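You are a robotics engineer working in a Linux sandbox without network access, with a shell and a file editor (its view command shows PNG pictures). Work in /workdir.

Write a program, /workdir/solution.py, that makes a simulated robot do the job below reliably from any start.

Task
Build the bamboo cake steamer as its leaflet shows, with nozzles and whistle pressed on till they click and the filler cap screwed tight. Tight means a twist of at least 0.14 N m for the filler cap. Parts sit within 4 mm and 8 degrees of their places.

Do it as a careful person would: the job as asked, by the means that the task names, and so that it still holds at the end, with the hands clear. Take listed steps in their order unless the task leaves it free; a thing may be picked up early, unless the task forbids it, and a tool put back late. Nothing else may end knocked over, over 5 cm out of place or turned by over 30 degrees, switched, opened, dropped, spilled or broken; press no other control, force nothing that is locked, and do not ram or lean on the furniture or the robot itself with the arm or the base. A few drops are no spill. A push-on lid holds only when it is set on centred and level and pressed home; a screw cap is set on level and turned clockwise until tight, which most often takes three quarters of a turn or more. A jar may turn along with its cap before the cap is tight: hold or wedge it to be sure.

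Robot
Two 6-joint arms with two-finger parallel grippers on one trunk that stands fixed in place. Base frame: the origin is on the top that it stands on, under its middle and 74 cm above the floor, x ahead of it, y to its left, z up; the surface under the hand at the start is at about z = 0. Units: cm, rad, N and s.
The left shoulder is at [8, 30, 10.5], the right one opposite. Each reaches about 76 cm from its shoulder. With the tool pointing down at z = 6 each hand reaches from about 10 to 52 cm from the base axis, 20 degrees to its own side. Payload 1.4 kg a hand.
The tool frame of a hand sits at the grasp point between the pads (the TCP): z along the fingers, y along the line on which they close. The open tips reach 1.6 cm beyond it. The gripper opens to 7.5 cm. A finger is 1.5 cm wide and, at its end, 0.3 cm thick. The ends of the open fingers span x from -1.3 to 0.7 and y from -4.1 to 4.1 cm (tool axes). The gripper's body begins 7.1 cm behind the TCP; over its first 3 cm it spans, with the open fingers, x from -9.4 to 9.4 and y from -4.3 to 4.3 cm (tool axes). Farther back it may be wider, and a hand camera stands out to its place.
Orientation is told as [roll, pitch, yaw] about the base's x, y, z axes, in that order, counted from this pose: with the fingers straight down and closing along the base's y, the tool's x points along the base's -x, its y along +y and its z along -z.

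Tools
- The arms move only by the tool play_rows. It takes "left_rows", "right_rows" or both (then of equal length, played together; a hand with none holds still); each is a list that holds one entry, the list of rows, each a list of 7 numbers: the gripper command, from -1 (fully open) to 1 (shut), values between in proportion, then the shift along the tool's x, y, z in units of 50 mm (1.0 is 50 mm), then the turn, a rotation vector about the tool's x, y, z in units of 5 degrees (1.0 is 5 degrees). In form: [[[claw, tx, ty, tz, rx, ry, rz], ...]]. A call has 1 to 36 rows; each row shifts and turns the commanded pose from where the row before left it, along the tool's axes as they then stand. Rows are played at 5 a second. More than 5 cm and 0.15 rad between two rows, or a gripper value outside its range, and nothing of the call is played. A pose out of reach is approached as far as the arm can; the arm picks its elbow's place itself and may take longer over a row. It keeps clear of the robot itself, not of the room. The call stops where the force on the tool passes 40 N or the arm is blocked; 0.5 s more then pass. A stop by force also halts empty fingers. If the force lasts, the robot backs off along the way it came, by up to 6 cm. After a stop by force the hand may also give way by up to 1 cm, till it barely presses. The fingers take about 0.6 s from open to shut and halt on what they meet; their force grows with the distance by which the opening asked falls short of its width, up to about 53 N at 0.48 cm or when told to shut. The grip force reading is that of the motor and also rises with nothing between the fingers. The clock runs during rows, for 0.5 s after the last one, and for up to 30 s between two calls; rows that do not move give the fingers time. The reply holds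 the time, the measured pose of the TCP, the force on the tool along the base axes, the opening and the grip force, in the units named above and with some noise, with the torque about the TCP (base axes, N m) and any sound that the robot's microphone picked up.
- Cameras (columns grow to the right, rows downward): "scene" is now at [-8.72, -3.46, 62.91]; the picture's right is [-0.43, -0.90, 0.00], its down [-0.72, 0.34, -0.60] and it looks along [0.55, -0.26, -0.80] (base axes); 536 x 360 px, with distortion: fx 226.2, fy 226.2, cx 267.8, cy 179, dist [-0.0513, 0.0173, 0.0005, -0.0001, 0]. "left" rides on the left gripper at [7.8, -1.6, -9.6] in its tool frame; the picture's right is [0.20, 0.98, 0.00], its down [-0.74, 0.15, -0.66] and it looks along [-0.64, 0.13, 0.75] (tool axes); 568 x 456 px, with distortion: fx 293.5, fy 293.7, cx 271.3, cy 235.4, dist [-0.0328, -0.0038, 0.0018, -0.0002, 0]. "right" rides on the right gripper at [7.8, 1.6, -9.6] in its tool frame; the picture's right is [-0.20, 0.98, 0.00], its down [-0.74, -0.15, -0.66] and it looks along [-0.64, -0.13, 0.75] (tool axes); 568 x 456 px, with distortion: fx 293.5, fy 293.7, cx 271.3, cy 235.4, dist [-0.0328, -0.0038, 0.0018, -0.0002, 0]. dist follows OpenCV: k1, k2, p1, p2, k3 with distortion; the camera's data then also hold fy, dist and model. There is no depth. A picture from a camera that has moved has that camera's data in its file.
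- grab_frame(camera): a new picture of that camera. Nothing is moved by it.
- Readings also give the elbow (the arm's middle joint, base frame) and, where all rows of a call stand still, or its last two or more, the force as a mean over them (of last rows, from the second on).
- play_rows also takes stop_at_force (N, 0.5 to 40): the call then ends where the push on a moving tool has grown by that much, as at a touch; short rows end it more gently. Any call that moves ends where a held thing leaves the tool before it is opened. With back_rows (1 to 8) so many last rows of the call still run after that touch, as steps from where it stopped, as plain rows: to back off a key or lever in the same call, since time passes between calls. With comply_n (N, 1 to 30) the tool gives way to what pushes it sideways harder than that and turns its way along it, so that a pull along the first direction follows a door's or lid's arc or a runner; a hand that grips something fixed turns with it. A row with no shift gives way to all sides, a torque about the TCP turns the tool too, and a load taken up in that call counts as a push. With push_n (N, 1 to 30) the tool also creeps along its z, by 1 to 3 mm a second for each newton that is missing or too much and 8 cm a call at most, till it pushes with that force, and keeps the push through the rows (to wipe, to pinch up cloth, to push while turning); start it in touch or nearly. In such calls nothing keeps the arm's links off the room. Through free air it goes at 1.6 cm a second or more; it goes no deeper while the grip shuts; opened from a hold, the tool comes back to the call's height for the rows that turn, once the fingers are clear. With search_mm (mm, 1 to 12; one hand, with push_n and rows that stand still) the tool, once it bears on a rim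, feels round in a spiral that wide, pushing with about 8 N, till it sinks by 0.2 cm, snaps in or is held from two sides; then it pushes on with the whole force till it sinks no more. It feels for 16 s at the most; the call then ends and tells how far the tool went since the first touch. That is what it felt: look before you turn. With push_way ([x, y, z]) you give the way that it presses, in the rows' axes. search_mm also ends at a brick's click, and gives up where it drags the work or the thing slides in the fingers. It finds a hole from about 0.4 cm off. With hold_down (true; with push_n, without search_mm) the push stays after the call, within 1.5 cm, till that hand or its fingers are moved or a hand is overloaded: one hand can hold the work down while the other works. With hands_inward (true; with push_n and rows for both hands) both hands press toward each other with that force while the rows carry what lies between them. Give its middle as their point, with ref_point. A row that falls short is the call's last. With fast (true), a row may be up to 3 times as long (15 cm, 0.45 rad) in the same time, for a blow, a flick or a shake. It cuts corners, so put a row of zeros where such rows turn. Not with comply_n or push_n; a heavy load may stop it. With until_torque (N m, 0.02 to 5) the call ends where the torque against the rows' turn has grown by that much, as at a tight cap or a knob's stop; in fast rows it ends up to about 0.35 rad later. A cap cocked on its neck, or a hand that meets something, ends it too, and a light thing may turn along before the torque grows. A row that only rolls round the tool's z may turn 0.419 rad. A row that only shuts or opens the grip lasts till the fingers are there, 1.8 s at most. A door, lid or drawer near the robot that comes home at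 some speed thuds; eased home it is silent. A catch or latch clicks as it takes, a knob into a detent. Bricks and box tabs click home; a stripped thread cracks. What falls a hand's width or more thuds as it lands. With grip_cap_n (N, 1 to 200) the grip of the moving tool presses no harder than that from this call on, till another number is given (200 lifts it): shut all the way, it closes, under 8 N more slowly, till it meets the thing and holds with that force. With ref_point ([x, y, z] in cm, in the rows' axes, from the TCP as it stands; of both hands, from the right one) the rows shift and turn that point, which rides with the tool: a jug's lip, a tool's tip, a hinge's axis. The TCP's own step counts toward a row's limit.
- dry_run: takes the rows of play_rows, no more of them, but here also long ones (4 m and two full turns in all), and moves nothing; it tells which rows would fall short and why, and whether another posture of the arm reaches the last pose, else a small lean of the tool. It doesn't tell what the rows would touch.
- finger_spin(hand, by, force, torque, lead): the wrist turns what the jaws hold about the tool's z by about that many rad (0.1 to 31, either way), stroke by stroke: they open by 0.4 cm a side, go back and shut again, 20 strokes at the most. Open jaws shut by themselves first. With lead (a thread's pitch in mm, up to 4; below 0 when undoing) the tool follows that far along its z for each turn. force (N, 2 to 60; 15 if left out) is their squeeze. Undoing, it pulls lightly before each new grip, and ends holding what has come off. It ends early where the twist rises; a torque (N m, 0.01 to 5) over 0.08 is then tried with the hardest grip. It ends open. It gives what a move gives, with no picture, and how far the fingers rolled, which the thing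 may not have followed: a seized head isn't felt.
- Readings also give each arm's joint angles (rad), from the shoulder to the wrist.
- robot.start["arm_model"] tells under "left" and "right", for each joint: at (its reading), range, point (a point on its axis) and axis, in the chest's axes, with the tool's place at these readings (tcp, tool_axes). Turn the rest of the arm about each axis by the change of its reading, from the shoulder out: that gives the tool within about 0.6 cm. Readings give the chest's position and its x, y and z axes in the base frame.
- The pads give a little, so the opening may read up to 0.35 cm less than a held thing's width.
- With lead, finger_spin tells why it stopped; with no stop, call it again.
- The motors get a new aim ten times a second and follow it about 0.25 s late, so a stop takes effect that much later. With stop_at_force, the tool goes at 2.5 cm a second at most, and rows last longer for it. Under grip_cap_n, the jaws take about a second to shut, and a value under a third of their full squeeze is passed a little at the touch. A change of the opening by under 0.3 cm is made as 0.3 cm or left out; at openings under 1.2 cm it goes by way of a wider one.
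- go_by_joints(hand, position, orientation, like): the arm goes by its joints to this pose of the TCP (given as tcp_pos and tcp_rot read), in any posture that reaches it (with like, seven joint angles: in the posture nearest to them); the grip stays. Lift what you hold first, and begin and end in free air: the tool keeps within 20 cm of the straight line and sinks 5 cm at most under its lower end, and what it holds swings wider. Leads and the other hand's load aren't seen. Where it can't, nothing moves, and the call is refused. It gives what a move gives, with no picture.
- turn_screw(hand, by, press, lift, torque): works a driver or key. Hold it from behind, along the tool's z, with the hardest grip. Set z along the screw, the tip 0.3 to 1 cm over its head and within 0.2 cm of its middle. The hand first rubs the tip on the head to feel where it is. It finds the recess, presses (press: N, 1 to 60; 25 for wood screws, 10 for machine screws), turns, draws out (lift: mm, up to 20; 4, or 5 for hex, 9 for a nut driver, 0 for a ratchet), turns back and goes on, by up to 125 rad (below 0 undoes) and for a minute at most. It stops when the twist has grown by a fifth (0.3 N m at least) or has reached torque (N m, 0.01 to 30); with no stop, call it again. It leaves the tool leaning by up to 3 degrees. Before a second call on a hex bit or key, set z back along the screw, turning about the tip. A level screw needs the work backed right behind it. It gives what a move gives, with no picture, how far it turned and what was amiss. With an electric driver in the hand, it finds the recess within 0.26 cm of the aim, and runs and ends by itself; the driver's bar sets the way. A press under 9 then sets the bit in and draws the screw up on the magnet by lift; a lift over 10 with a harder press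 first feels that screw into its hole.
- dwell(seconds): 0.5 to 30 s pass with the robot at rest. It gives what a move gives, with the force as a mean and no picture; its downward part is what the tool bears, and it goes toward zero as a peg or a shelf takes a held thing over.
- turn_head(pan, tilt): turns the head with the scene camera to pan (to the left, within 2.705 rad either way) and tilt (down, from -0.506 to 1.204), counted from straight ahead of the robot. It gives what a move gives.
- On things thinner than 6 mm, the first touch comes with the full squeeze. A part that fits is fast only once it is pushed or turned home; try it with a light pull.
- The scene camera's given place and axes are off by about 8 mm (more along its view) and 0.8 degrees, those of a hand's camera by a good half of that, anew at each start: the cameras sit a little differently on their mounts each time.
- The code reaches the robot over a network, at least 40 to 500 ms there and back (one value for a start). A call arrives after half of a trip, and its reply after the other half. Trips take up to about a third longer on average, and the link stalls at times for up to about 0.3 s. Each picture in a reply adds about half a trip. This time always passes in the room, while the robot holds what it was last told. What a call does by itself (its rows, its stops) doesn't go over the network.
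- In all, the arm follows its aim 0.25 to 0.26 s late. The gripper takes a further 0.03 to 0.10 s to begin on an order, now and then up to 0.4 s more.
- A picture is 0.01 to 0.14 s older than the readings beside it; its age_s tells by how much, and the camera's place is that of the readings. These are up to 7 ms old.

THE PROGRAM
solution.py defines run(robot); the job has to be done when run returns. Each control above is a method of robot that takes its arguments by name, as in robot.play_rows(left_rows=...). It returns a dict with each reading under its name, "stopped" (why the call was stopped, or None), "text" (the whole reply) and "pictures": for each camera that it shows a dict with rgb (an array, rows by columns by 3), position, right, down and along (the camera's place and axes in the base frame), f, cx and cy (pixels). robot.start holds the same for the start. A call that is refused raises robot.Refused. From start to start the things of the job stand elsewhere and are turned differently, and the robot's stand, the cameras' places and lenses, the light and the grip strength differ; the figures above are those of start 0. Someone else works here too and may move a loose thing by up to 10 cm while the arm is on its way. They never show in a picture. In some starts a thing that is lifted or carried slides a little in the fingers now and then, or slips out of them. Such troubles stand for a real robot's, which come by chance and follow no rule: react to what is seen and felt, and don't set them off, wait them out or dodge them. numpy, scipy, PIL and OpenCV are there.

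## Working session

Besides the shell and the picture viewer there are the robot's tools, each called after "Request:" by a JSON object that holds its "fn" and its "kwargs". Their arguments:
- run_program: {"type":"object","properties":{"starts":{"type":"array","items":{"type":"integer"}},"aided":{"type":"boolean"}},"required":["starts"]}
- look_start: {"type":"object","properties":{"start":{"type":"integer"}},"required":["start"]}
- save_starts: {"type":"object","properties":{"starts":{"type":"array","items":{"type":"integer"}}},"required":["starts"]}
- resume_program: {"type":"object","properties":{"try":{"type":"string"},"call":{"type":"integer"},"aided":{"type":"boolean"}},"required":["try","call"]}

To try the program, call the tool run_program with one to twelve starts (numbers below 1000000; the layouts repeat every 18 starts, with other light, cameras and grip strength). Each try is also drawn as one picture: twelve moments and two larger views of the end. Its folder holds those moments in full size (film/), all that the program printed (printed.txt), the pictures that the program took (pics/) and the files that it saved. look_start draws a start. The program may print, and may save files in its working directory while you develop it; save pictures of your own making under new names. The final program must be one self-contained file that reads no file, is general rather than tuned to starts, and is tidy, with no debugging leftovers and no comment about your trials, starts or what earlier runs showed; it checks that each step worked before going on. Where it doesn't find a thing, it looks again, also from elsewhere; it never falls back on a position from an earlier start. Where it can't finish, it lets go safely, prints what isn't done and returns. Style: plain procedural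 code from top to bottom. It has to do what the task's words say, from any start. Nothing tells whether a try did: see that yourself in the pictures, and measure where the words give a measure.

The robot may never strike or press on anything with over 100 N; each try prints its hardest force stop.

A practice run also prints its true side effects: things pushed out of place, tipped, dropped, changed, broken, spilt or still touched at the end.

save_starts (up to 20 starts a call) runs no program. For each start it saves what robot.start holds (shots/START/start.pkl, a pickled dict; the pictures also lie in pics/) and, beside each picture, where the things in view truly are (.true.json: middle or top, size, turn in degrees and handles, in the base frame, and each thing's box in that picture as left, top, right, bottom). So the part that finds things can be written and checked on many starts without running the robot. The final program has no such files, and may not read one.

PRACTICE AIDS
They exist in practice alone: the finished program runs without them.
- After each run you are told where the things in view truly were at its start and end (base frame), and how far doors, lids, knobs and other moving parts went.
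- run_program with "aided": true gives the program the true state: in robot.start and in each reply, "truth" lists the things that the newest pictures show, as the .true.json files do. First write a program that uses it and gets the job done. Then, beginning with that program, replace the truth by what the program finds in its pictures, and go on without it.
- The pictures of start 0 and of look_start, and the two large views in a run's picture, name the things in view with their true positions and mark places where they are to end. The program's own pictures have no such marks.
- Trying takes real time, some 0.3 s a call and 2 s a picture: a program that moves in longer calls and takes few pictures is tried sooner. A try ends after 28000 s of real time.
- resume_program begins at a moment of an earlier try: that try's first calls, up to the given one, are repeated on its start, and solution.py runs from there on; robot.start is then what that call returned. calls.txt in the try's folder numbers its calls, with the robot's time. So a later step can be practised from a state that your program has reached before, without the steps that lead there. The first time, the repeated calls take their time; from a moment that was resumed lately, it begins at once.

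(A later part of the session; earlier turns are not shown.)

```bash
cd /workdir && cat src/a_geometry.py src/b_shapes.py src/c_estimate.py
```

```text
"""Builds the bamboo cake steamer in the order of its leaflet.

Lengths are in cm, angles in rad, forces in N. A pose is a 4 x 4 matrix.
"""
import itertools
from types import SimpleNamespace as Record

import cv2
import numpy as np
from scipy.optimize import linear_sum_assignment
from scipy.spatial import ConvexHull
from scipy.spatial.transform import Rotation


# ---------------------------------------------------------------- poses

DEG = np.pi / 180
UP = np.array([0.0, 0.0, 1.0])


def turn(vector):
    vector = np.array(vector, float)
    return Rotation.from_rotvec(vector.reshape(-1, 3)).as_matrix().reshape(vector.shape + (3,))


def turn_vector(axes):
    return Rotation.from_matrix(axes).as_rotvec()


def pose_of(position=(0, 0, 0), axes=np.eye(3)):
    position, axes = np.asarray(position, float), np.asarray(axes, float)
    pose = np.zeros(np.broadcast_shapes(position.shape[:-1], axes.shape[:-2]) + (4, 4))
    pose[..., :3, :3], pose[..., :3, 3], pose[..., 3, 3] = axes, position, 1
    return pose


def upright(position, yaw=0.0):
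    return pose_of(position, turn(np.multiply.outer(yaw, UP)))


def inverse(pose):
    return np.linalg.inv(pose)


def apply(pose, points):
    return np.atleast_2d(points) @ np.swapaxes(pose[..., :3, :3], -1, -2) + pose[..., None, :3, 3]


def nudged(pose, step):
    """The pose shifted by step[:3] and turned about its own origin by step[3:]."""
    return pose_of(pose[:3, 3] + step[:3], turn(step[3:]) @ pose[:3, :3])


def step_between(start, end):
    return np.r_[end[:3, 3] - start[:3, 3], turn_vector(end[:3, :3] @ start[:3, :3].T)]


def raised(pose, height):
    return pose_of(UP * height) @ pose


def yaw_of(pose):
    return np.arctan2(-pose[..., 0, 1], pose[..., 1, 1])


def lean_of(pose):
    return np.arccos(np.clip(pose[..., 2, 2], -1, 1))


def wrapped(angle):
    return (angle + np.pi) % (2 * np.pi) - np.pi


def length(vectors):
    return np.linalg.norm(vectors, axis=-1)


def unit(vectors):
    return vectors / (length(vectors)[..., None] + 1e-12)


def lever(offset):
    """Turns a small step of a body into the step of a point that lies at this offset."""
    matrix = np.eye(6)
    matrix[:3, 3:] = np.cross(np.eye(3), offset).T
    return matrix


# ---------------------------------------------------------------- the arms
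# Joint angles count from the posture with the upper arm upright and the fingers down.

HANDS = ("left", "right")
ARM_FOOT = {"left": np.array([6.0, 30.0, 0.0]), "right": np.array([6.0, -30.0, 0.0])}
FINGERS_DOWN = np.diag([-1.0, 1.0, -1.0])
JOINT_AXES = np.array([[0, 0, 1], [0, 1, 0], [0, 1, 0], [0, 1, 0], [1, 0, 0], [0, 0, 1]], float)
LINKS = np.array([[2, 0, 10.5], [0, 0, 26.4], [24.5, 0, 6], [0, 0, -7.4], [0, 0, 0], [-4.4, 0, -16.625]])
JOINT_LOW = np.array([-2.58, -1.535, -1.535, -3.1, -1.535, -2.059])
JOINT_HIGH = np.array([2.58, 2.059, 1.483, -0.035, 1.535, 2.059])
LINK_WEIGHTS = np.array([0.0, 12.0, 9.0, 4.0, 3.5, 6.0])


def tool_axes(yaw, tilt):
    """Fingers that close level, leaning by tilt from straight down toward the heading yaw."""
    return turn(np.multiply.outer(yaw, UP)) @ turn(np.multiply.outer(tilt, [0, -1, 0])) @ FINGERS_DOWN


def arm_chain(joints):
    """Tool pose, joint positions (and the TCP) and joint axes, all from the arm's foot."""
    axes, position = np.eye(3), np.zeros(joints.shape[:-1] + (3,))
    points, directions = [position], []
    for i in range(6):
        axes = axes @ turn(np.multiply.outer(joints[..., i], JOINT_AXES[i]))
        position = position + axes @ LINKS[i]
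        points.append(position)
        directions.append(axes @ JOINT_AXES[i])
    return pose_of(position, axes @ FINGERS_DOWN), np.stack(points, -2), np.stack(directions, -2)


def arm_joints(pose):
    """Joint angles for a tool pose given from the arm's foot, and how much reach is left."""
    axes = pose[..., :3, :3] @ FINGERS_DOWN
    wrist = pose[..., :3, 3] - axes @ LINKS[5]
    swing = np.arctan2(wrist[..., 1], wrist[..., 0])
    local = turn(np.multiply.outer(-swing, UP)) @ axes
    pitch = np.arctan2(local[..., 0, 2], local[..., 2, 2])
    sway = -np.arcsin(np.clip(local[..., 1, 2], -1, 1))
    roll = np.arctan2(local[..., 1, 0], local[..., 1, 1])
    out = length(wrist[..., :2]) - LINKS[3, 2] * np.sin(pitch) - LINKS[0, 0]
    high = wrist[..., 2] - LINKS[3, 2] * np.cos(pitch) - LINKS[0, 2]
    span, upper, fore = np.hypot(out, high), length(LINKS[1]), length(LINKS[2])
    bend = np.arccos(np.clip((span**2 - upper**2 - fore**2) / (2 * upper * fore), -1, 1))
    shoulder = np.arctan2(out, high) - np.arctan2(fore * np.sin(bend), upper + fore * np.cos(bend))
    elbow = bend - np.arctan2(LINKS[2, 0], LINKS[2, 2])
    return np.stack([swing, shoulder, elbow, pitch - shoulder - elbow, sway, roll], -1), upper + fore - span


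def arm_jacobian(joints):
    _, points, directions = arm_chain(joints)
    return np.vstack([np.cross(directions, points[6] - points[:6]).T, directions.T])


def gravity_torques(joints):
    """What the arm's own weight asks of each joint, in N m."""
    _, points, directions = arm_chain(joints)
    middles = (points[:-1] + points[1:]) / 2
    moments = [LINK_WEIGHTS[i:] @ np.cross(middles[i:] - points[i], -UP) for i in range(6)]
    return np.sum(directions * moments, axis=1) / 100


# ---------------------------------------------------------------- shapes
# A shape is made of turned pieces, convex blocks and straight edges. Its origin is at its foot.


def turned(profile, at=(0, 0, 0), marks=()):
    """A piece turned from a profile of (radius, height); marks are more rings to be seen on it."""
    profile = np.array(profile, float)
    rings = np.array([ring for ring in [*profile, *marks] if ring[0] > 0])
    return Record(profile=profile, at=np.array(at, float), rings=rings,
                  radius=profile[:, 0].max(), height=profile[:, 1].max())


def block(corners):
    """A convex piece, as the planes that bound it."""
    return np.unique(ConvexHull(corners).equations.round(4), axis=0)


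def box(*spans):
    return block(list(itertools.product(*spans)))


def straight_edges(segments, spacing):
    """Points along the segments, each followed by its direction."""
    rows = [np.zeros((0, 6))]
    for start, end in np.array(segments, float):
        count = int(length(end - start) / spacing) + 2
        points = start + (end - start) * np.linspace(0.1, 0.9, count)[:, None]
        rows.append(np.c_[points, np.tile(unit(end - start), (count, 1))])
    return np.vstack(rows)


def rectangle(x, y, z):
    corners = [(x, y, z), (-x, y, z), (-x, -y, z), (x, -y, z)]
    return list(zip(corners, corners[1:] + corners[:1]))


def shape(pieces=(), blocks=(), segments=(), spacing=0.6):
    edges = straight_edges(segments, spacing)
    return Record(pieces=pieces, blocks=blocks, edges=edges,
                  radius=max([piece.radius for piece in pieces] + list(length(edges[:, :2]))),
                  height=max([piece.height + piece.at[2] for piece in pieces] + list(edges[:, 2])))


def fingers_shape(opening):
    """Both fingers and the gripper's body, in the tool's frame."""
    tip, knuckle, root = (0.67, 0.24, 1.48), (0.74, 0.67, -1.29), (0.64, 2.31, -4.91)
    toe, heel, spine = (0.6, 0, 1.62), (-0.69, -0.06, 1.33), (-6.62, 0.28, -5.5)
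    blade = [tip, knuckle, toe, heel, (0.74, 0, -1.29), (-3, 0, -1.29)]
    wedge = [knuckle, root, spine, (0.74, 0, -1.29), (-3, 0, -1.29), (0.7, 0, -7), (0.7, 2.5, -7), (-7, 2.5, -7)]
    lines = [(tip, knuckle), (knuckle, root), ((0.67, 0.05, 1.5), (0.67, 0.2, 1.5))]
    if opening > 5:
        lines += [(toe, heel), (heel, spine)]
    blocks, segments = [box((-9.4, 1.0), (-4.3, 4.3), (-12, -6.3))], []
    for side in (-1, 1):
        blocks += [block((np.array(piece) + (0, opening / 2, 0)) * (1, side, 1)) for piece in (blade, wedge)]
        segments += list((np.array(lines) + (0, opening / 2, 0)) * (1, side, 1))
    return shape(blocks=blocks, segments=segments, spacing=0.3)


BOILER_SIZE = (12.5, 7.5, 8.0)
DECK_SIZE = (12.7, 7.7, 1.02)
DECK_SEAT = 7.2
DECK_TOP = DECK_SEAT + DECK_SIZE[2]
TRAY_FLOOR = 0.4
TRAY_RIM = 1.5
KNOB_AT = (0.0, 1.2, DECK_SIZE[2])
NECK_AT = (-8.52, 4.0, DECK_SIZE[2])
HOLDER_AT = (5.02, 4.81, DECK_SIZE[2])
WHISTLE_AT = (10.02, 4.2, DECK_SIZE[2])
STUBS_AT = [(x, -3.61, DECK_SIZE[2]) for x in (-9.92, -3.31, 3.31, 9.92)]
HANDLE_EDGES = [((13.9, -3, 5.95), (13.9, 3, 5.95)), ((12.52, -3, 6.55), (12.52, 3, 6.55)),
                ((12.7, -2.95, 6.3), (13.7, -2.95, 6.3)), ((12.7, 2.95, 6.3), (13.7, 2.95, 6.3))]

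SHAPES = {
    "boiler": shape(
        blocks=[box((-12.4, 12.4), (-7.4, 7.4), (0, 7.98))],
        segments=rectangle(12.42, 7.42, 8.0) + HANDLE_EDGES + list(np.array(HANDLE_EDGES) * (-1, 1, 1))),
    "deck": shape(
        pieces=[turned([(0, 0), (0.41, 0), (0.41, 1.09), (0, 1.09)], at, [(0.18, 1.09)]) for at in STUBS_AT] + [
            turned([(0, 0), (0.33, 0), (0.33, 0.92), (0, 0.92)], WHISTLE_AT),
            turned([(0, 0), (1.29, 0), (1.29, 1.08), (0, 1.08)], NECK_AT, [(1.03, 1.08)]),
            turned([(0.66, 0), (1.01, 0), (1.01, 2.85), (0.66, 2.85)], HOLDER_AT),
            turned([(0, 0), (0.75, 0), (0.75, 1.4), (1.35, 1.4), (1.35, 3.03), (0, 3.2)], KNOB_AT)],
        blocks=[box((-12.7, 12.7), (-7.7, 7.7), (0.8, 1.0))],
        segments=rectangle(*DECK_SIZE)),
    "cap": shape([turned([(0, 0), (1.75, 0), (1.75, 1.3), (1.94, 1.3), (1.94, 2.29), (0, 2.31)])]),
    "whistle": shape([turned([(0, 0), (1.06, 0), (1.06, 1.15), (0.69, 1.15), (0.69, 3.7), (1.03, 3.7),
                              (1.03, 4.85), (0, 5.24)], marks=[(0.18, 5.24)])]),
    "nozzle": shape([turned([(0, 0), (1.17, 0), (1.17, 1.1), (0.79, 1.1), (0.79, 2.96), (0.61, 3.2), (0, 3.2)],
                            marks=[(0.22, 3.2)])]),
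    "rod": shape([turned([(0, 0), (0.58, 0), (0.58, 7.02), (1.33, 7.02), (1.33, 8.03), (0, 8.2)])]),
    "cup": shape([turned([(0, 0), (1.36, 0), (1.36, 1.78), (2.37, 1.78), (2.37, 3.11), (2.21, 3.11),
                          (2.21, 1.9), (0, 1.9)], marks=[(0.88, 0)])]),
    "tube": shape([turned([(1.42, 0), (1.94, 0), (1.94, 6.19), (1.42, 6.19)])]),
    "stopper": shape([turned([(0, 0), (1.1, 0), (1.1, 1.05), (2.1, 1.07), (0.74, 1.59), (0.74, 2.88), (0, 3.1)])]),
}

# The leans, in degrees, at which each small part may come to lie when it falls over.
FALLEN_LEANS = {"cap": [86, 180], "whistle": [90], "nozzle": [99], "rod": [84], "cup": [60, 90, 180], "tube": [90],
                "stopper": [47, 127]}

ARM_BASE = Record(pieces=[turned([(0, 0), (5, 0), (5, 15), (0, 15)])], blocks=[box((-4.5, 4.5), (-11, 11), (0, 1))])
HEAD_POLE = shape([turned([(0, 0), (5.5, 0), (5.5, 5), (0, 5)]), turned([(0, 0), (3.5, 0), (3.5, 60), (0, 60)])])
ROBOT_FEET = [(HEAD_POLE, np.eye(4))] + [(ARM_BASE, pose_of(foot)) for foot in ARM_FOOT.values()]


def resting(kind, axes, height):
    """The pose of a part that rests on level ground with these axes, with this height on its axis over the origin."""
    axis = axes[..., 2]
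    profile = SHAPES[kind].pieces[0].profile if kind in FALLEN_LEANS else np.zeros((1, 2))
    lowest = np.min(axis[..., 2:] * profile[:, 1] - length(axis[..., None, :2]) * profile[:, 0], -1, keepdims=True)
    return pose_of(-np.concatenate([height * axis[..., :2], lowest], -1), axes)


def outline(form, eye):
    """Where a shape may show edges to an eye: points, each followed by the edge's direction."""
    rows = [form.edges]
    for piece in form.pieces:
        for radius, height in piece.rings:
            angle = np.linspace(0, 2 * np.pi, int(10 + 14 * radius), endpoint=False)
            cos, sin, zero = np.cos(angle), np.sin(angle), 0 * angle
            rows.append(np.c_[piece.at + np.c_[radius * cos, radius * sin, zero + height], -sin, cos, zero])
        way = eye - piece.at
        for (radius, low), (other, high) in zip(piece.profile, piece.profile[1:]):
            if radius == other and high - low > 0.4:
                heights = low + (high - low) * np.linspace(0.12, 0.88, 3 + int(2 * (high - low)))
                for side in (-1, 1):
                    angle = np.arctan2(way[1], way[0]) + side * np.arccos(min(1, radius / (length(way[:2]) + 1e-6)))
                    foot = piece.at + (radius + 0.005) * np.array([np.cos(angle), np.sin(angle), 0])
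                    rows.append(np.c_[foot + np.outer(heights, UP), np.tile(UP, (len(heights), 1))])
    return np.vstack(rows)


def behind_piece(piece, points, rays):
    """Which of the rays from these points run into a turned piece."""
    start = piece.profile
    widen, rise = (np.roll(start, -1, 0) - start).T
    rise = np.where(abs(rise) < 0.002, 0.002, rise)
    radius = start[:, 0] + widen / rise * (points[:, 2:] - start[:, 1])
    growth = widen / rise * rays[:, 2:]
    a = np.sum(rays[:, :2] ** 2, 1)[:, None] - growth**2 + 1e-12
    b = np.sum(points[:, :2] * rays[:, :2], 1)[:, None] - radius * growth
    square = b * b - a * (np.sum(points[:, :2] ** 2, 1)[:, None] - radius**2)
    hit = np.zeros(len(points), bool)
    for sign in (-1, 1):
        far = (sign * np.sqrt(np.maximum(square, 0)) - b) / a
        share = (points[:, 2:] + far * rays[:, 2:] - start[:, 1]) / rise
        hit |= np.any((square > 0) & (far > 0.04) & (share >= 0) & (share <= 1), axis=1)
    return hit


def behind_block(planes, points, rays):
    gap, rate = points @ planes[:, :3].T + planes[:, 3], rays @ planes[:, :3].T + 1e-9
    enter = np.where(rate < 0, -gap / rate, 0.04).max(1)
    leave = np.where(rate > 0, -gap / rate, np.inf).min(1)
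    return leave > enter


def hidden_by(form, pose, points, eye):
    """Which points a shape at this pose hides from the eye."""
    points, eye = apply(inverse(pose), points), apply(inverse(pose), eye)
    rays = unit(eye - points)
    hit = np.zeros(len(points), bool)
    for planes in form.blocks:
        hit |= behind_block(planes, points, rays) & behind_block(planes, eye + 0 * points, -rays)
    for piece in form.pieces:
        middle = piece.at + UP * piece.height / 2
        near = length(np.cross(middle - points, rays)) < np.hypot(piece.radius, piece.height / 2)
        near &= np.sum((middle - eye) * rays, 1) < 0
        if near.any():
            hit[near] |= behind_piece(piece, points[near] - piece.at, rays[near])
    return hit


def gap_to(form, pose, points):
    """How far each point is from a shape at this pose."""
    points = apply(inverse(pose), points)
    gaps = [np.max(points @ planes[:, :3].T + planes[:, 3], axis=-1) for planes in form.blocks]
    for piece in form.pieces:
        local = points - piece.at
        gaps.append(np.maximum(length(local[..., :2]) - piece.radius,
                               abs(local[..., 2] - piece.height / 2) - piece.height / 2))
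    return np.min(gaps, axis=0)


# ---------------------------------------------------------------- where everything is
# One Kalman filter holds the poses of the parts together with the errors of the arms and of
# the cameras' mounts. Each is a body: a pose in the frame of its parent (None is the bench).

PLAY = np.array([0.06] * 3 + [0.17 * DEG] * 3)
JOINT_ERRORS = [0.03] * 6 + [0.004, 0.004, 0.02, 0.02]


def doubt(across, height, lean, yaw):
    return np.array([across, across, height, lean * DEG, lean * DEG, yaw * DEG])


def add_body(job, kind, parent, pose, spread):
    first = len(job.covariance)
    body = Record(kind=kind, parent=parent, pose=pose, slot=slice(first, first + len(spread)),
                  slope=np.eye(6), errors=None, seat=None, lost=kind in SHAPES, seen=None, misses=0,
                  origin=None, hunted=False, cleared=False, fallen=False)
    job.covariance = np.pad(job.covariance, (0, len(spread)))
    job.bodies.append(body)
    add_doubt(job, body, spread)
    return body


def add_doubt(job, body, spread):
    """Makes a body's pose less sure. For a part, the spread is along and about the axes of the bench."""
    axes = np.kron(np.eye(2), where(body.parent)[:3, :3].T) if body.kind in SHAPES else np.eye(len(spread))
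    job.covariance[body.slot, body.slot] += (axes * spread) @ (axes * spread).T


def locate(job, body):
    """A body's pose on the bench, and how that pose follows the filter's state."""
    if body is None:
        return np.eye(4), np.zeros((6, len(job.covariance)))
    base, slope = locate(job, body.parent)
    pose = base @ body.pose
    slope = lever(pose[:3, 3] - base[:3, 3]) @ slope
    slope[:, body.slot] += np.kron(np.eye(2), base[:3, :3]) @ body.slope
    return pose, slope


def where(body):
    return np.eye(4) if body is None else where(body.parent) @ body.pose


def put(job, body, parent, pose, spread):
    """Forgets all about a body and takes it to be at this pose on the bench, riding on parent."""
    body.parent, body.pose = parent, inverse(where(parent)) @ pose
    body.lost, body.misses = False, 0
    job.covariance[body.slot, :] = job.covariance[:, body.slot] = 0
    add_doubt(job, body, spread)


def lose(job, part):
    """Gives a part's place up as unknown."""
    put(job, part, None, where(part), np.zeros(6))
    part.lost = True
    job.vacated[part.kind].append(part.pose[:3, 3].copy())


def rides_on(body, base):
    return body is not None and (body is base or rides_on(body.parent, base))


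def known(body):
    return body is None or not body.lost and known(body.parent)


def known_parts(job, but=None):
    return [part for part in job.parts if known(part) and part is not but]


def correct(job, slope, offset, noise):
    """Takes in a measured offset from the predicted pose."""
    shared = job.covariance @ slope.T
    gain = shared @ np.linalg.inv(slope @ shared + noise)
    job.covariance -= gain @ shared.T
    job.covariance = (job.covariance + job.covariance.T) / 2
    change = gain @ offset
    for body in job.bodies:
        if body.errors is None:
            body.pose = nudged(body.pose, change[body.slot])
        else:
            body.errors = body.errors + change[body.slot]
    for arm in job.arms.values():
        set_wrist(arm)


def snapshot(job):
    return job.covariance.copy(), [(body.pose, body.slope, body.errors) for body in job.bodies]


def go_back_to(job, state):
    job.covariance = state[0].copy()
    for body, entry in zip(job.bodies, state[1]):
        body.pose, body.slope, body.errors = entry


def error_basis(joints):
    """How the joints' offsets and their sag under the arm's weight add to the angles read."""
    return np.hstack([np.eye(6), np.diag(gravity_torques(joints))[:, 1:5]])


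def set_wrist(arm):
    basis = error_basis(arm.joints)
    joints = arm.joints + basis @ arm.wrist.errors
    arm.wrist.pose, arm.wrist.slope = arm_chain(joints)[0], arm_jacobian(joints) @ basis


def take_reading(job, arm, reading):
    """Moves an arm to a new reading; its play is forgotten the more, the farther it went."""
    joints = arm_joints(pose_of(-ARM_FOOT[arm.hand]) @ reading)[0]
    kept = np.exp(-length(joints - arm.joints) / 0.5)
    arm.reading, arm.joints = reading, joints
    arm.tool.pose = nudged(np.eye(4), kept * step_between(np.eye(4), arm.tool.pose))
    job.covariance[arm.tool.slot, :] *= kept
    job.covariance[:, arm.tool.slot] *= kept
    add_doubt(job, arm.tool, PLAY * np.sqrt(1 - kept**2))
    set_wrist(arm)


def reading_for(arm, pose):
    """What the arm reads when its tool truly is at this pose."""
    joints = arm_joints(inverse(arm.foot.pose) @ pose @ inverse(arm.tool.pose))[0]
    joints = joints - error_basis(joints) @ arm.wrist.errors
    return pose_of(ARM_FOOT[arm.hand]) @ arm_chain(joints)[0]


def true_joints(arm, poses):
    return arm_joints(inverse(arm.foot.pose) @ poses)


def tool_reading(reply, hand):
    axes = Rotation.from_euler("xyz", reply[hand + "_tcp_rot"]).as_matrix() @ FINGERS_DOWN
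    return pose_of(reply[hand + "_tcp_pos"], axes)


def camera_reading(picture):
    axes = np.transpose([picture["right"], picture["down"], picture["along"]])
    return pose_of(picture["position"], Rotation.from_matrix(axes).as_matrix())


def new_job(robot):
    start = robot.start
    job = Record(robot=robot, covariance=np.zeros((0, 0)), bodies=[], arms={}, parts=[], cameras={}, overviews=[],
                 busy=None, oriented=False, clicked=False, tight=False, vacated={kind: [] for kind in SHAPES},
                 casts={name: np.zeros(2) for name in (*HANDS, "scene")}, chance=np.random.default_rng(0))
    for hand in HANDS:
        reading = tool_reading(start, hand)
        arm = job.arms[hand] = Record(hand=hand, command=reading, joints=np.zeros(6), claw=-1.0, held=None,
                                      opening=start[hand + "_opening"], force=np.zeros(3), goal=reading, setbacks=[])
        arm.foot = add_body(job, "foot", None, pose_of(ARM_FOOT[hand]), doubt(0.8, 0.7, 0.8, 0.01))
        arm.wrist = add_body(job, "wrist", arm.foot, np.eye(4), JOINT_ERRORS)
        arm.wrist.errors = np.zeros(len(JOINT_ERRORS))
        arm.tool = add_body(job, "tool", arm.wrist, np.eye(4), PLAY)
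        arm.mount = inverse(reading) @ camera_reading(start["pictures"][hand])
        job.cameras[hand] = add_body(job, "camera", arm.tool, arm.mount, doubt(0.45, 0.45, 0.5, 0.5))
        take_reading(job, arm, reading)
    job.head = add_body(job, "head", None, camera_reading(start["pictures"]["scene"]), np.zeros(6))
    job.cameras["scene"] = add_body(job, "camera", job.head, np.eye(4), doubt(0.6, 1.0, 0.7, 0.7))
    for kind in ["boiler", "deck", "cap", "rod", "whistle"] + 4 * ["tube", "stopper", "nozzle", "cup"]:
        job.parts.append(add_body(job, kind, None, np.eye(4), np.zeros(6)))
    job.boiler, job.deck, job.cap = job.parts[:3]
    return job
```

```bash
cd /workdir && cat src/d_vision.py
```

```text
# ---------------------------------------------------------------- fitting shapes to pictures

# Colours as log(red / green) and log(blue / green), and by how much each of the two may be off.
GLARE = 9
TINTS = {
    "bench": (-0.2, -0.1, 0.08, 0.08), "cream": (0.03, -0.12, 0.07, 0.07), "blue": (-0.46, 0.46, 0.3, 0.27),
    "finger": (-0.06, -0.03, 0.06, 0.06), "glare": (GLARE, GLARE, 1, 1),
    "boiler": (-0.02, 0.035, 0.1, 0.08), "deck": (0.48, -0.47, 0.17, 0.2), "cap": (1.05, -0.13, 0.4, 0.2),
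    "whistle": (-0.01, -0.01, 0.09, 0.07), "nozzle": (0.24, -1.0, 0.2, 0.45), "rod": (0.28, -0.35, 0.11, 0.13),
    "cup": (-0.02, 0.035, 0.1, 0.07), "tube": (0.12, -0.46, 0.11, 0.18), "stopper": (-0.6, -0.63, 0.3, 0.28),
}


def tints(image):
    """Each pixel's colour; none where the light is too strong for the camera."""
    light = np.log(image + 4)
    return np.where(image.max(-1, keepdims=True) > 253, np.float32(GLARE), light[..., ::2] - light[..., 1:2])


def true_tints(image, cast):
    """Each pixel's colour, freed of the camera's cast, and of what is left of it by the green of the bench."""
    tint = tints(image) - np.float32(cast)
    for _ in range(2):
        cast = (tint[::4, ::4] - np.float32(TINTS["bench"][:2])).reshape(-1, 2)
        green = length(cast) < 0.1
        if green.mean() > 0.04:
            tint -= np.median(cast[green], 0)
    return tint


def learn_cast(job, view, points, name):
    """Learns a camera's colour cast from points of which the most have the named colour."""
    found = tints(sample(cv2.GaussianBlur(view.image, (0, 0), 2), project(view, points)[None])[0])
    found = found[in_picture(view, project(view, points))] - TINTS[name][:2]
    found = np.vstack([found[length(found) < 1], (0, 0)])
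    alike = length(found[:, None] - found) < 0.05
    job.casts[view.name] = found[alike[alike.sum(1).argmax()]].mean(0)


def stain(view, *names):
    """A picture that is 1 where the view has one of the named colours."""
    return np.any([length((view.tint - TINTS[name][:2]) / TINTS[name][2:]) < 1 for name in names], 0).astype(np.float32)


def make_view(job, name, picture):
    """A picture with its lens, and the direction of the edge at each pixel (as a doubled angle)."""
    if name in HANDS:
        arm = job.arms[name]
        take_reading(job, arm, camera_reading(picture) @ inverse(arm.mount))
    else:
        job.head.pose = camera_reading(picture)
    image = cv2.GaussianBlur(np.asarray(picture["rgb"], np.float32), (0, 0), 0.6)
    even = cv2.GaussianBlur(20 * np.sqrt(image + 8), (0, 0), 1.1 if name in HANDS else 0.5)
    across, down = cv2.Sobel(even, -1, 1, 0) / 8, cv2.Sobel(even, -1, 0, 1) / 8
    xx, yy, xy = np.sum(across**2, 2), np.sum(down**2, 2), np.sum(across * down, 2)
    lens = np.array([[picture["f"], 0, picture["cx"]], [0, picture.get("fy", picture["f"]), picture["cy"]], [0, 0, 1]])
    return Record(name=name, camera=job.cameras[name], head=job.head.pose, image=image, lens=lens,
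                  distortion=np.array(picture.get("dist", np.zeros(5)), float), tint=true_tints(image, job.casts[name]),
                  grain=np.dstack([xx - yy, 2 * xy]) / (xx + yy + 8)[..., None])


def project(view, points):
    camera = where(view.camera)
    local = (points - camera[:3, 3]) @ camera[:3, :3]
    x, y = np.moveaxis(np.clip(local[..., :2] / np.maximum(local[..., 2:], 0.01), -2, 2), -1, 0)
    k1, k2, p1, p2, k3 = view.distortion
    square = np.minimum(x * x + y * y, 2.5)
    scale = 1 + square * (k1 + square * (k2 + square * k3))
    bent = np.stack([x * scale + 2 * p1 * x * y + p2 * (square + 2 * x * x),
                     y * scale + 2 * p2 * x * y + p1 * (square + 2 * y * y)], -1)
    return bent * np.diag(view.lens)[:2] + view.lens[:2, 2]


def on_level(view, pixels, height):
    """The points at this height that the pixels show."""
    camera = where(view.camera)
    flat = cv2.undistortPoints(pixels[:, None].astype(float), view.lens, view.distortion)[:, 0]
    rays = np.c_[flat, np.ones(len(flat))] @ camera[:3, :3].T
    return camera[:3, 3] + rays * (height - camera[2, 3]) / np.minimum(rays[:, 2:], -1e-3)


def in_picture(view, pixels):
    return np.all((pixels > 3) & (pixels < np.array(view.image.shape[1::-1]) - 4), axis=-1)


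def sample(image, pixels):
    """An image's values at a table (rows by columns by 2) of pixels."""
    return np.concatenate([cv2.remap(image, chunk.astype(np.float32), None, cv2.INTER_LINEAR)
                           for chunk in np.array_split(pixels, len(pixels) // 8000 + 1)])


def edge_pixels(view, pose, edges):
    """The pixels of a shape's edges and the edges' normals there."""
    pixels = project(view, apply(pose, edges[:, :3]))
    along = unit(project(view, apply(pose, edges[:, :3] + 0.02 * edges[:, 3:])) - pixels)
    return pixels, along[..., ::-1] * (-1, 1)


def agreement(grain, pixels, normals):
    """From -1 to 1: how well the picture's edges at these pixels run as the normals ask."""
    found = sample(grain, pixels)
    x, y = normals[..., 0], normals[..., 1]
    return found[..., 0] * (x * x - y * y) + found[..., 1] * 2 * x * y


def nearest_edges(view, pixels, normals, reach):
    """How far along each normal the nearest clear edge lies, and a weight for it."""
    steps = np.arange(-reach - 1, reach + 1.01, 0.5)
    line = pixels[:, None] + normals[:, None] * steps[:, None]
    colours = sum(sample(view.image, line + side * normals[:, None, ::-1] * (1, -1)) for side in (-1, 0, 1)) / 3
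    change, steps = length(colours[:, 2:] - colours[:, :-2]), steps[2:-2]
    before, here, after = change[:, :-2], change[:, 1:-1], change[:, 2:]
    merit = np.where((here >= before) & (here > after), np.minimum(here, 14) * np.exp(-(steps / reach) ** 2), 0)
    best = np.arange(len(pixels)), merit.argmax(1)
    peak = 0.25 * (before - after)[best] / np.minimum((before - 2 * here + after)[best], -1e-6)
    offsets = steps[best[1]] + np.clip(peak, -0.25, 0.25)
    weights = np.clip(agreement(view.grain, (pixels + normals * offsets[:, None])[None], normals)[0], 0, 1) ** 2
    return offsets, weights * (merit[best] > 0)


def pixel_flow(view, pose, edges):
    """How each edge point's pixel moves with a small step of the pose (points by 2 by 6)."""
    pixels = project(view, apply(pose, edges[:, :3]))
    moved = [project(view, apply(nudged(pose, 1e-4 * step), edges[:, :3])) for step in np.eye(6)]
    return (np.stack(moved, -1) - pixels[..., None]) / 1e-4


def coarse_fit(view, pose, edges, covariance):
    """The step, of all that the covariance allows, with which the edges match the picture best."""
    edges = edges[::len(edges) // 120 + 1]
    pixels, normals = edge_pixels(view, pose, edges)
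    root = np.linalg.cholesky(covariance)
    flow = pixel_flow(view, pose, edges) @ root
    squares, ways = np.linalg.eigh(np.einsum("nij,nik->jk", flow, flow) / len(edges))
    sizes, pitch = np.sqrt(np.maximum(squares, 1e-9)), 1.5
    while np.prod(2 * (3.3 * sizes // pitch) + 1) > 15000:
        pitch *= 1.1
    lines = [np.arange(-(3.3 * size // pitch), 3.3 * size // pitch + 1) * pitch / size for size in sizes]
    trials = np.stack(np.meshgrid(*lines), -1).reshape(-1, 6) @ ways.T
    trials = trials[length(trials) < 3.8]
    grain = view.grain if pitch < 2.5 else cv2.GaussianBlur(view.grain, (0, 0), pitch / 2)
    moved = pixels + (trials @ flow.reshape(-1, 6).T).reshape(len(trials), -1, 2)
    merit = agreement(grain, moved, normals).mean(1) * (1 - 0.015 * np.sum(trials**2, 1))
    return root @ trials[merit.argmax()], pitch


def fine_fit(view, pose, edges, covariance, step, reach):
    """Refines a step by the nearest edges. Gives the step, and what the picture alone says of it."""
    for reach in (reach, 0.7 * reach, 2.5, 2, 2):
        trial = nudged(pose, step)
        pixels, normals = edge_pixels(view, trial, edges)
        offsets, weights = nearest_edges(view, pixels, normals, max(reach, 2))
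        slope = np.einsum("ni,nij->nj", normals, pixel_flow(view, trial, edges))
        wanted = offsets + slope @ step
        for _ in range(3):
            trust = weights / (1 + ((wanted - slope @ step) / (0.4 * reach)) ** 2)
            knowledge, pull = slope.T @ (slope * trust[:, None]), slope.T @ (wanted * trust)
            step = np.linalg.solve(knowledge + np.linalg.inv(covariance), pull)
    noise = np.linalg.inv(knowledge + np.diag([0.01] * 3 + [1.0] * 3))
    return step, noise @ pull, noise


def arm_rods(arm, pose):
    """Rough rods round an arm whose tool is at this pose, as (start, end, radius)."""
    points = apply(arm.foot.pose, arm_chain(true_joints(arm, pose)[0])[1])
    hand = apply(pose, np.array([[-4.4, 0, -7], [0, 0, 0], [8, 0, -10]]))
    return [(points[0], points[1], 5.5), (points[1], points[2], 5), (points[2], points[3], 6.5),
            (points[3], hand[0], 6.5), (hand[0], hand[1], 2 + arm.opening / 2), (points[4], hand[2], 2.5)]


def behind_arms(job, points, eye):
    hit = np.zeros(points.shape[:-1], bool)
    rays, slack = unit(eye - points), 0 if job.oriented else 1
    for arm in job.arms.values():
        for start, end, radius in arm_rods(arm, where(arm.tool)):
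            for ball in np.linspace(start, end, int(length(end - start) / 3) + 2):
                along = np.sum((ball - points) * rays, -1)
                hit |= (along > 0) & (np.sum((ball - points) ** 2, -1) - along**2 < (radius + slack) ** 2)
    return hit


def unhidden(job, view, points, but=None):
    """Which points are in the picture with no part of the job or of the robot before them."""
    eye = where(view.camera)[:3, 3]
    clear = in_picture(view, project(view, points))
    screens = [(SHAPES[part.kind], where(part)) for part in known_parts(job, but)]
    if view.name in HANDS:
        arm = job.arms[view.name]
        screens.append((fingers_shape(arm.opening), where(arm.tool)))
    else:
        clear &= ~behind_arms(job, points, eye)
    for form, pose in screens:
        if clear.any():
            clear[clear] = ~hidden_by(form, pose, points[clear], eye)
    return clear


def facing_edges(view, form, pose):
    eye = apply(inverse(pose), where(view.camera)[:3, 3])[0]
    edges = outline(form, eye)
    return edges[~hidden_by(form, np.eye(4), edges[:, :3], eye)]


def visible_edges(job, view, part, pose):
    """The edges that a part at this pose shows in the view, and their share of its outline."""
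    edges = facing_edges(view, SHAPES[part.kind], pose)
    clear = unhidden(job, view, apply(pose, edges[:, :3]), but=part)
    return edges[clear], clear.mean()


def seen_from(job, view, body):
    """A body's pose, and how that pose as seen by the view's camera follows the filter's state."""
    (pose, slope), (camera, camera_slope) = locate(job, body), locate(job, view.camera)
    return pose, slope - lever(pose[:3, 3] - camera[:3, 3]) @ camera_slope


def model_noise(view, pose, middle, size):
    """The error that is left in a fit however many edge points it has."""
    way = apply(pose, middle)[0] - where(view.camera)[:3, 3]
    pixel = length(way) / view.lens[0, 0]
    blur = 0.012 + 0.25 * pixel
    noise = np.diag([blur**2] * 3 + [(1.5 * blur / size) ** 2] * 3)
    noise[:3, :3] += np.outer(way, way) * (0.7 * blur / size) ** 2
    to_origin = lever(-pose[:3, :3] @ middle)
    return to_origin @ noise @ to_origin.T


def match(view, pose, edges):
    pixels, normals = edge_pixels(view, pose, edges)
    return agreement(view.grain, pixels[None], normals).mean()


def measure(job, view, part, allowed=None, bold=False):
    """Fits a part near where it is thought to be. None where too little of it can be seen or,
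    unless bold, where it might be mistaken for its neighbour."""
    form = SHAPES[part.kind]
    pose, slope = seen_from(job, view, part)
    edges, share = visible_edges(job, view, part, pose)
    if len(edges) < 35 or share < (0.1 if part is job.deck else 0.3):
        return None
    expected = slope @ job.covariance @ slope.T
    if allowed is None:
        if np.sqrt(np.trace(expected[:2, :2])) > max(form.radius / 2, 1.5) and not bold:
            return None
        allowed = expected + np.diag(doubt(0.1, 0.1, 1.5 / form.radius, 1.5 / form.radius) ** 2)
    step, pitch = coarse_fit(view, pose, edges, allowed)
    edges, share = visible_edges(job, view, part, nudged(pose, step))
    if len(edges) < 30:
        return None
    step, offset, noise = fine_fit(view, pose, edges, allowed, step, 2 * pitch)
    noise = noise + model_noise(view, pose, UP * form.height / 2, min(form.radius, 7))
    return Record(slope=slope, offset=offset, noise=noise, share=share, pose=nudged(pose, step),
                  score=match(view, nudged(pose, step), edges),
                  surprise=offset @ np.linalg.solve(expected + noise, offset))


def measure_fingers(job, view):
    """Finds how a hand's camera sits on its mount from the fingers in its picture."""
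    arm = job.arms[view.name]
    pose, slope = seen_from(job, view, arm.tool)
    edges = fingers_shape(arm.opening).edges
    allowed = slope @ job.covariance @ slope.T + np.diag(doubt(0.05, 0.05, 0.3, 0.3) ** 2)
    step, pitch = coarse_fit(view, pose, edges, allowed)
    step, offset, noise = fine_fit(view, pose, edges, allowed, step, 2 * pitch)
    found = match(view, nudged(pose, step), edges) > 0.7
    if found:
        correct(job, slope, offset, noise + np.diag(doubt(0.05, 0.05, 0.8, 0.8) ** 2))
    return found
```

```bash
cd /workdir && cat src/e_search.py
```

```text
# ---------------------------------------------------------------- finding the parts

FLOOR_CORNER = np.array([-15, -100])
FLOOR_CELLS = np.stack(np.meshgrid(np.arange(-15.0, 70), np.arange(-100.0, 100), [0.0], indexing="ij"), -1)[:, :, 0]
TRAY_CELLS = np.ones((33, 31))
LARGE = ("boiler", "deck")
ANYWHERE = doubt(4, 0.03, 0.1, 10)
TOPPLED = 28 * DEG
GOOD_MATCH = {"boiler": 0.65, "deck": 0.48, "cap": 0.5, "whistle": 0.34, "nozzle": 0.4, "rod": 0.4, "cup": 0.47,
              "tube": 0.56, "stopper": 0.45}

# Where a part shows its colour: how far from its axis, and at which two heights.
PATCHES = {"boiler": (4.5, 8, 8), "deck": (4.5, 1, 1), "cap": (0.9, 1, 2), "whistle": (0.3, 1, 4.4),
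           "nozzle": (0.35, 0.8, 2.2), "rod": (0.5, 7.3, 7.8), "cup": (1, 2.6, 3), "tube": (0.8, 3.2, 4.2),
           "stopper": (0.9, 1.4, 2)}


def tray_area(merit):
    """The cells of a tray, laid where it gathers the most merit on a map."""
    sums = cv2.GaussianBlur(cv2.filter2D(merit, -1, TRAY_CELLS, borderType=cv2.BORDER_CONSTANT), (0, 0), 1)
    return cv2.dilate((sums == sums.max()).astype(np.uint8), TRAY_CELLS) > 0


def first_to_last(marks):
    return np.maximum.accumulate(marks) & np.maximum.accumulate(marks[::-1])[::-1]


def map_floor(job):
    """Maps the bare bench, the trays and the bench's right end from the head camera's pictures."""
    seen = {names: np.zeros(FLOOR_CELLS.shape[:2], np.uint8) for names in ("bench", "cream", "glare", "blue deck")}
    for view in job.overviews:
        job.head.pose = view.head
        for names, cells in seen.items():
            cells |= sample(stain(view, *names.split()), project(view, FLOOR_CELLS)) > 0.5
    bare, cream, glare, blue = [cv2.morphologyEx(cells, cv2.MORPH_OPEN, np.ones((3, 3))) > 0 for cells in seen.values()]
    bench = np.outer(first_to_last((bare.sum(1) > 15) | (FLOOR_CELLS[:, 0, 0] == 0)), first_to_last(bare.sum(0) > 15))
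    cream, blue = tray_area(bench * (cream + 0.3 * glare) - bare), tray_area(1.0 * bench * blue - bare)
    inner = cv2.erode(bench.astype(np.uint8), np.ones((7, 5))) > 0
    inner &= np.any([length(FLOOR_CELLS - foot) < 62 for foot in ARM_FOOT.values()], 0)
    job.floor = Record(bench=inner | cream | blue, trays=cream | blue, bare=bare & ~cream & ~blue,
                       tray_of={"deck": blue, "stopper": cream},
                       right=np.min(FLOOR_CELLS[bench][:, 1], initial=-40),
                       back=np.max(FLOOR_CELLS[cream][:, 0], initial=44) + 5)


def on_map(cells, points):
    index = np.clip((points[..., :2] - FLOOR_CORNER).round(), 0, np.array(cells.shape) - 1).astype(int)
    return cells[index[..., 0], index[..., 1]]


def circle(radius, count=12, height=0.0):
    angle = np.linspace(0, 2 * np.pi, count, endpoint=False)
    return np.c_[radius * np.cos(angle), radius * np.sin(angle), 0 * angle + height]


def standing_things(job, but=()):
    """The shapes and poses of what stands on the bench; a lost part counts where it was last."""
    parts = [part for part in job.parts if not any(part is other for other in but)]
    return ROBOT_FEET + [(SHAPES[part.kind], where(part)) for part in parts]


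def room_at(job, spots, but=()):
    return np.min([gap_to(*thing, spots + UP) for thing in standing_things(job, but)], 0)


def ground_height(job, spots):
    """How high the bench, a tray or the steamer's deck is at each spot."""
    over_deck = np.all(abs(apply(inverse(where(job.deck)), spots)[:, :2]) < DECK_SIZE[:2], 1) & bool(job.deck.seat)
    return np.where(over_deck, DECK_TOP, TRAY_FLOOR * on_map(job.floor.trays, spots))


def coloured_spots(job, view, part, height):
    """The spots on the ground over which, at this height, the view has a part's colour."""
    stride = (2 if view.name in HANDS else 1) * (4 if part.kind in LARGE else 1)
    pixels = np.vstack([np.argwhere(stain(view, part.kind)[::stride, ::stride])[:, ::-1] * stride, (0, 0)])
    found = []
    for level in (TRAY_FLOOR / 2, DECK_TOP)[:1 + part.fallen]:
        spots = on_level(view, pixels, level + height)
        spots = spots[np.unique(spots[:, :2] // (1.2 if part.kind in LARGE else 0.15), return_index=True, axis=0)[1]]
        spots[:, 2] = ground_height(job, spots)
        found.append(spots[abs(spots[:, 2] - level) < 1])
    return np.vstack(found)


def likely_spots(job, view, part, stance):
    """Free places at which the view has the colour of a part that rests there in this stance."""
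    kind, radius, eye = part.kind, SHAPES[part.kind].radius, where(view.camera)[:3, 3]
    colour, ground = stain(view, kind), stain(view, "bench", "cream", "blue", "glare", *["deck"] * part.fallen)
    width, heights = PATCHES[kind][0], apply(stance, np.outer(PATCHES[kind][1:], UP))[:, 2]
    patch = np.array(list(itertools.product((-width, 0, width), (-width, 0, width), heights)))
    ring = circle(radius + 1.5)
    spots = coloured_spots(job, view, part, heights[1])
    tests = [lambda: length(spots - eye) < (45 if view.name in HANDS else 130),
             lambda: abs(spots[:, 0] - 30) < 22 if kind in LARGE else on_map(job.floor.bench, spots),
             lambda: sample(colour, project(view, spots[:, None] + patch)).mean(1) > 0.6,
             lambda: (sample(ground, project(view, spots[:, None] + ring)).mean(1) > 0.25)
             | hidden_by(SHAPES["boiler"], where(job.boiler), spots + UP, eye),
             lambda: room_at(job, spots, [other for other in job.parts if not known(other)]) > min(0.7 * radius, 1.5),
             lambda: unhidden(job, view, spots + UP * heights[1])]
    if view.name == "scene" and kind not in LARGE and not part.fallen:
        for place in job.vacated[kind]:
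            spots = spots[length(spots - place) > 2]
    for test in tests:
        if len(spots):
            spots = spots[test()]
    return spots


def likely_poses(job, view, part, lean):
    """Poses with this lean at which the view has the colour and the outline of a part, the best first."""
    form, large = SHAPES[part.kind], part.kind in LARGE
    stance = resting(part.kind, turn((0, lean * DEG, 0)), np.mean(PATCHES[part.kind][1:]))
    spots = likely_spots(job, view, part, stance)
    grain = cv2.GaussianBlur(view.grain, (0, 0), 2) if large else view.grain
    tiles = spots[:, :2] // (2 * form.radius + 1) @ (1, 1000) + (spots[:, 2] > DECK_SEAT) / 2
    found = []
    for tile in np.unique(tiles):
        group = spots[tiles == tile]
        for yaw in np.arange(0, {"boiler": 180, "deck": 360}.get(part.kind, 360 if lean % 180 else 1), 7.5) * DEG:
            middle, poses = upright(group.mean(0), yaw) @ stance, upright(group, yaw) @ stance
            edges = facing_edges(view, form, middle) if large else visible_edges(job, view, part, middle)[0]
            if len(edges) > 20:
                scores = agreement(grain, *edge_pixels(view, poses, edges[::len(edges) // 90 + 1])).mean(1)
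                found.append((scores.max(), poses[scores.argmax()]))
    return [pose for score, pose in sorted(found, key=lambda entry: -entry[0])[:6] if score > 0.12]


def stands_out(job, view, part, pose):
    """From -1 to 1: how much more of a part's colour the view has within the part than round it."""
    form, eye = SHAPES[part.kind], where(view.camera)[:3, 3]
    middle = apply(pose, UP * form.height / 2)[0]
    within = middle + 0.75 * (apply(pose, outline(form, eye)[:, :3]) - middle)
    across = np.linalg.svd([middle - eye])[2][1:]
    around = middle + circle(np.hypot(form.radius, form.height / 2) + 0.4, 24)[:, :2] @ across
    shares = [sample(stain(view, part.kind), project(view, points)[None])[0][unhidden(job, view, points, part)]
              for points in (within, around)]
    return np.mean([*shares[0], 0]) - np.mean([*shares[1], 1]) + 0.04


def search(job, view, part):
    """Looks all over a view for a part whose place is not known. Only the hands can tell how a fallen one lies."""
    if view.name == "scene":
        poses = [] if part.fallen else likely_poses(job, view, part, 0)
    else:
        poses = [place_of(seat) for seat in free_seats(job, part.kind)] if part.fallen else []
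        for lean in [0] + FALLEN_LEANS.get(part.kind, []) * job.oriented:
            poses += likely_poses(job, view, part, lean)
    spread = doubt(0.8, 0.1, 0.1, 4) if part.kind in LARGE else doubt(0.2, 0.03, 0.1, 0.1)
    fits, last_pose = [], part.pose
    for pose in poses:
        askew = doubt(0, 0.3, 4, 3) * (part.fallen or lean_of(pose) > TOPPLED)
        put(job, part, None, pose, ANYWHERE + askew)
        fit = measure(job, view, part, np.diag((spread + askew) ** 2))
        if fit and fit.share > 0.3:
            fits.append((fit.score - 0.3 * max(0.6 - fit.share, 0), fit, pose, askew))
    score, fit, pose, askew = max(fits, key=lambda entry: entry[0], default=(0, None, None, None))
    part.score, part.fits = score, [(int(100 * e[0]), int(lean_of(e[1].pose) / DEG)) for e in fits]  # DEV
    part.seen = bool(score > GOOD_MATCH[part.kind] + 0.08 * (view.name in HANDS))
    if part.seen:
        put(job, part, None, pose, ANYWHERE + askew)
        correct(job, fit.slope, fit.offset, fit.noise)
        part.fallen = bool(lean_of(part.pose) > TOPPLED)
    else:
        part.pose, part.lost = last_pose, True
    return part.seen


def steamer_shape(job):
    """The deck together with the small parts that ride on it."""
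    pieces = [turned(piece.profile, apply(inverse(where(job.deck)) @ where(part), piece.at)[0])
              for part in job.parts if rides_on(part, job.deck) for piece in SHAPES[part.kind].pieces]
    return shape(pieces, SHAPES["deck"].blocks, rectangle(*DECK_SIZE), spacing=0.15)


def search_steamer(job, view):
    """Looks for the steamer, as far as it is built, round the place where it stood."""
    form, pose = steamer_shape(job), where(job.deck)
    for pitch, blur in ((0.7, 2), (0.1, 0.3)):
        grain = cv2.GaussianBlur(view.grain, (0, 0), blur)
        edges = facing_edges(view, form, pose)
        edges = edges[::len(edges) // 200 + 1]
        spots = pose[:3, 3] + pitch * np.array(list(itertools.product(range(-18, 19), range(-18, 19), [0])))
        poses = upright(spots, yaw_of(pose) + 5 * DEG * pitch * np.arange(-8, 9)[:, None])
        scores = np.array([agreement(grain, *edge_pixels(view, row, edges)).mean(1) for row in poses])
        pose = poses[np.unravel_index(scores.argmax(), scores.shape)]
    job.deck.score = scores.max()  # DEV
    if scores.max() > 0.45:
        put(job, job.deck, None, pose, doubt(0.6, 0.03, 0.1, 2))
        job.deck.seen = follow(job, view, job.deck)


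def search_all(job, view):
    if job.deck.seat and job.deck.lost:
        if view.name == "scene":
            search_steamer(job, view)
        return
    for kind in ("deck", "boiler", "tube", "stopper", "cap", "nozzle", "rod", "cup", "whistle"):
        for part in job.parts:
            if part.kind == kind and part.lost and not search(job, view, part):
                break


def follow(job, view, part):
    """Brings a part's pose up to date from a view. True if it is there, None if the view cannot tell."""
    fit = measure(job, view, part)
    if fit is None:
        return None
    enough = GOOD_MATCH[part.kind] - 0.03
    if view.name in HANDS and (fit.score < enough or fit.surprise > 30):
        before = job.covariance.copy()
        add_doubt(job, part, drift(part))
        again = measure(job, view, part)
        if again and again.score > max(enough, fit.score - 0.02) and again.share > 0.45:
            fit = again
        else:
            job.covariance = before
    if fit.score > enough and fit.surprise < 45:
        correct(job, fit.slope, fit.offset, fit.noise)
        part.misses = 0
        return True
    return False if fit.share > 0.6 and fit.score < enough else None


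def drift(part):
    """How far a part may have slid or been nudged since it was last seen."""
    size = max(SHAPES[part.kind].radius, 3)
    if part.parent is None:
        return doubt(0.6, 0.03, 0.3, 3)
    return doubt(0.3, 0.5, 20 / size, 3)


def recognise(job, view, parts):
    """Takes in a view from an arm whose errors are not known yet. Each part is tried as the first to be fitted;
    the one is kept after which the most of the others are where they should be."""
    parts = [part for part in parts if visible_edges(job, view, part, where(part))[1] > 0.4]
    start = snapshot(job)
    trials = [(0, start)]
    for first in parts[:8]:
        go_back_to(job, start)
        fit = measure(job, view, first, bold=True)
        if fit and fit.score > GOOD_MATCH[first.kind] and fit.surprise < 18:
            correct(job, fit.slope, fit.offset, fit.noise)
            state = snapshot(job)
            others = sorted(parts, key=lambda part: length((where(part) - where(first))[:3, 3]))[1:7]
            found = [follow(job, view, part) for part in others]
            trials.append((found.count(True) - found.count(False) + (first is job.deck) - fit.surprise / 20, state))
    go_back_to(job, max(trials, key=lambda trial: trial[0])[1])
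    job.trials = [round(trial[0], 1) for trial in trials]  # DEV
    return max(trial[0] for trial in trials) > 0


def look(job, name, wanted=None):
    """Takes a picture, follows the parts in it and searches it for the lost ones.
    The wanted part counts as lost unless the picture shows it or something that rides on it."""
    view = make_view(job, name, job.robot.grab_frame(camera=name)["pictures"][name])
    eye = where(view.camera)[:3, 3]
    for part in job.parts:
        part.seen, part.distance = None, length(where(part)[:3, 3] - eye)
    near = sorted([part for part in known_parts(job) if part.distance < 42 or name == "scene"],
                  key=lambda part: part.distance / SHAPES[part.kind].radius)
    if name in HANDS and not job.oriented and not recognise(job, view, near):
        near = []
    for part in near:
        if known(part):
            part.seen = follow(job, view, part)
            if part.seen is False:
                part.misses += 2 if part.kind in LARGE and name == "scene" else part.distance < 25
            if part.misses > 1 and part.parent is None:
                lose(job, part)
    if wanted and not any(part.seen for part in job.parts if rides_on(part, wanted)):
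        lose(job, wanted)
    if name == "scene":
        job.overviews = job.overviews[:3] + [view]
        map_floor(job)
    search_all(job, view)
    return view
```

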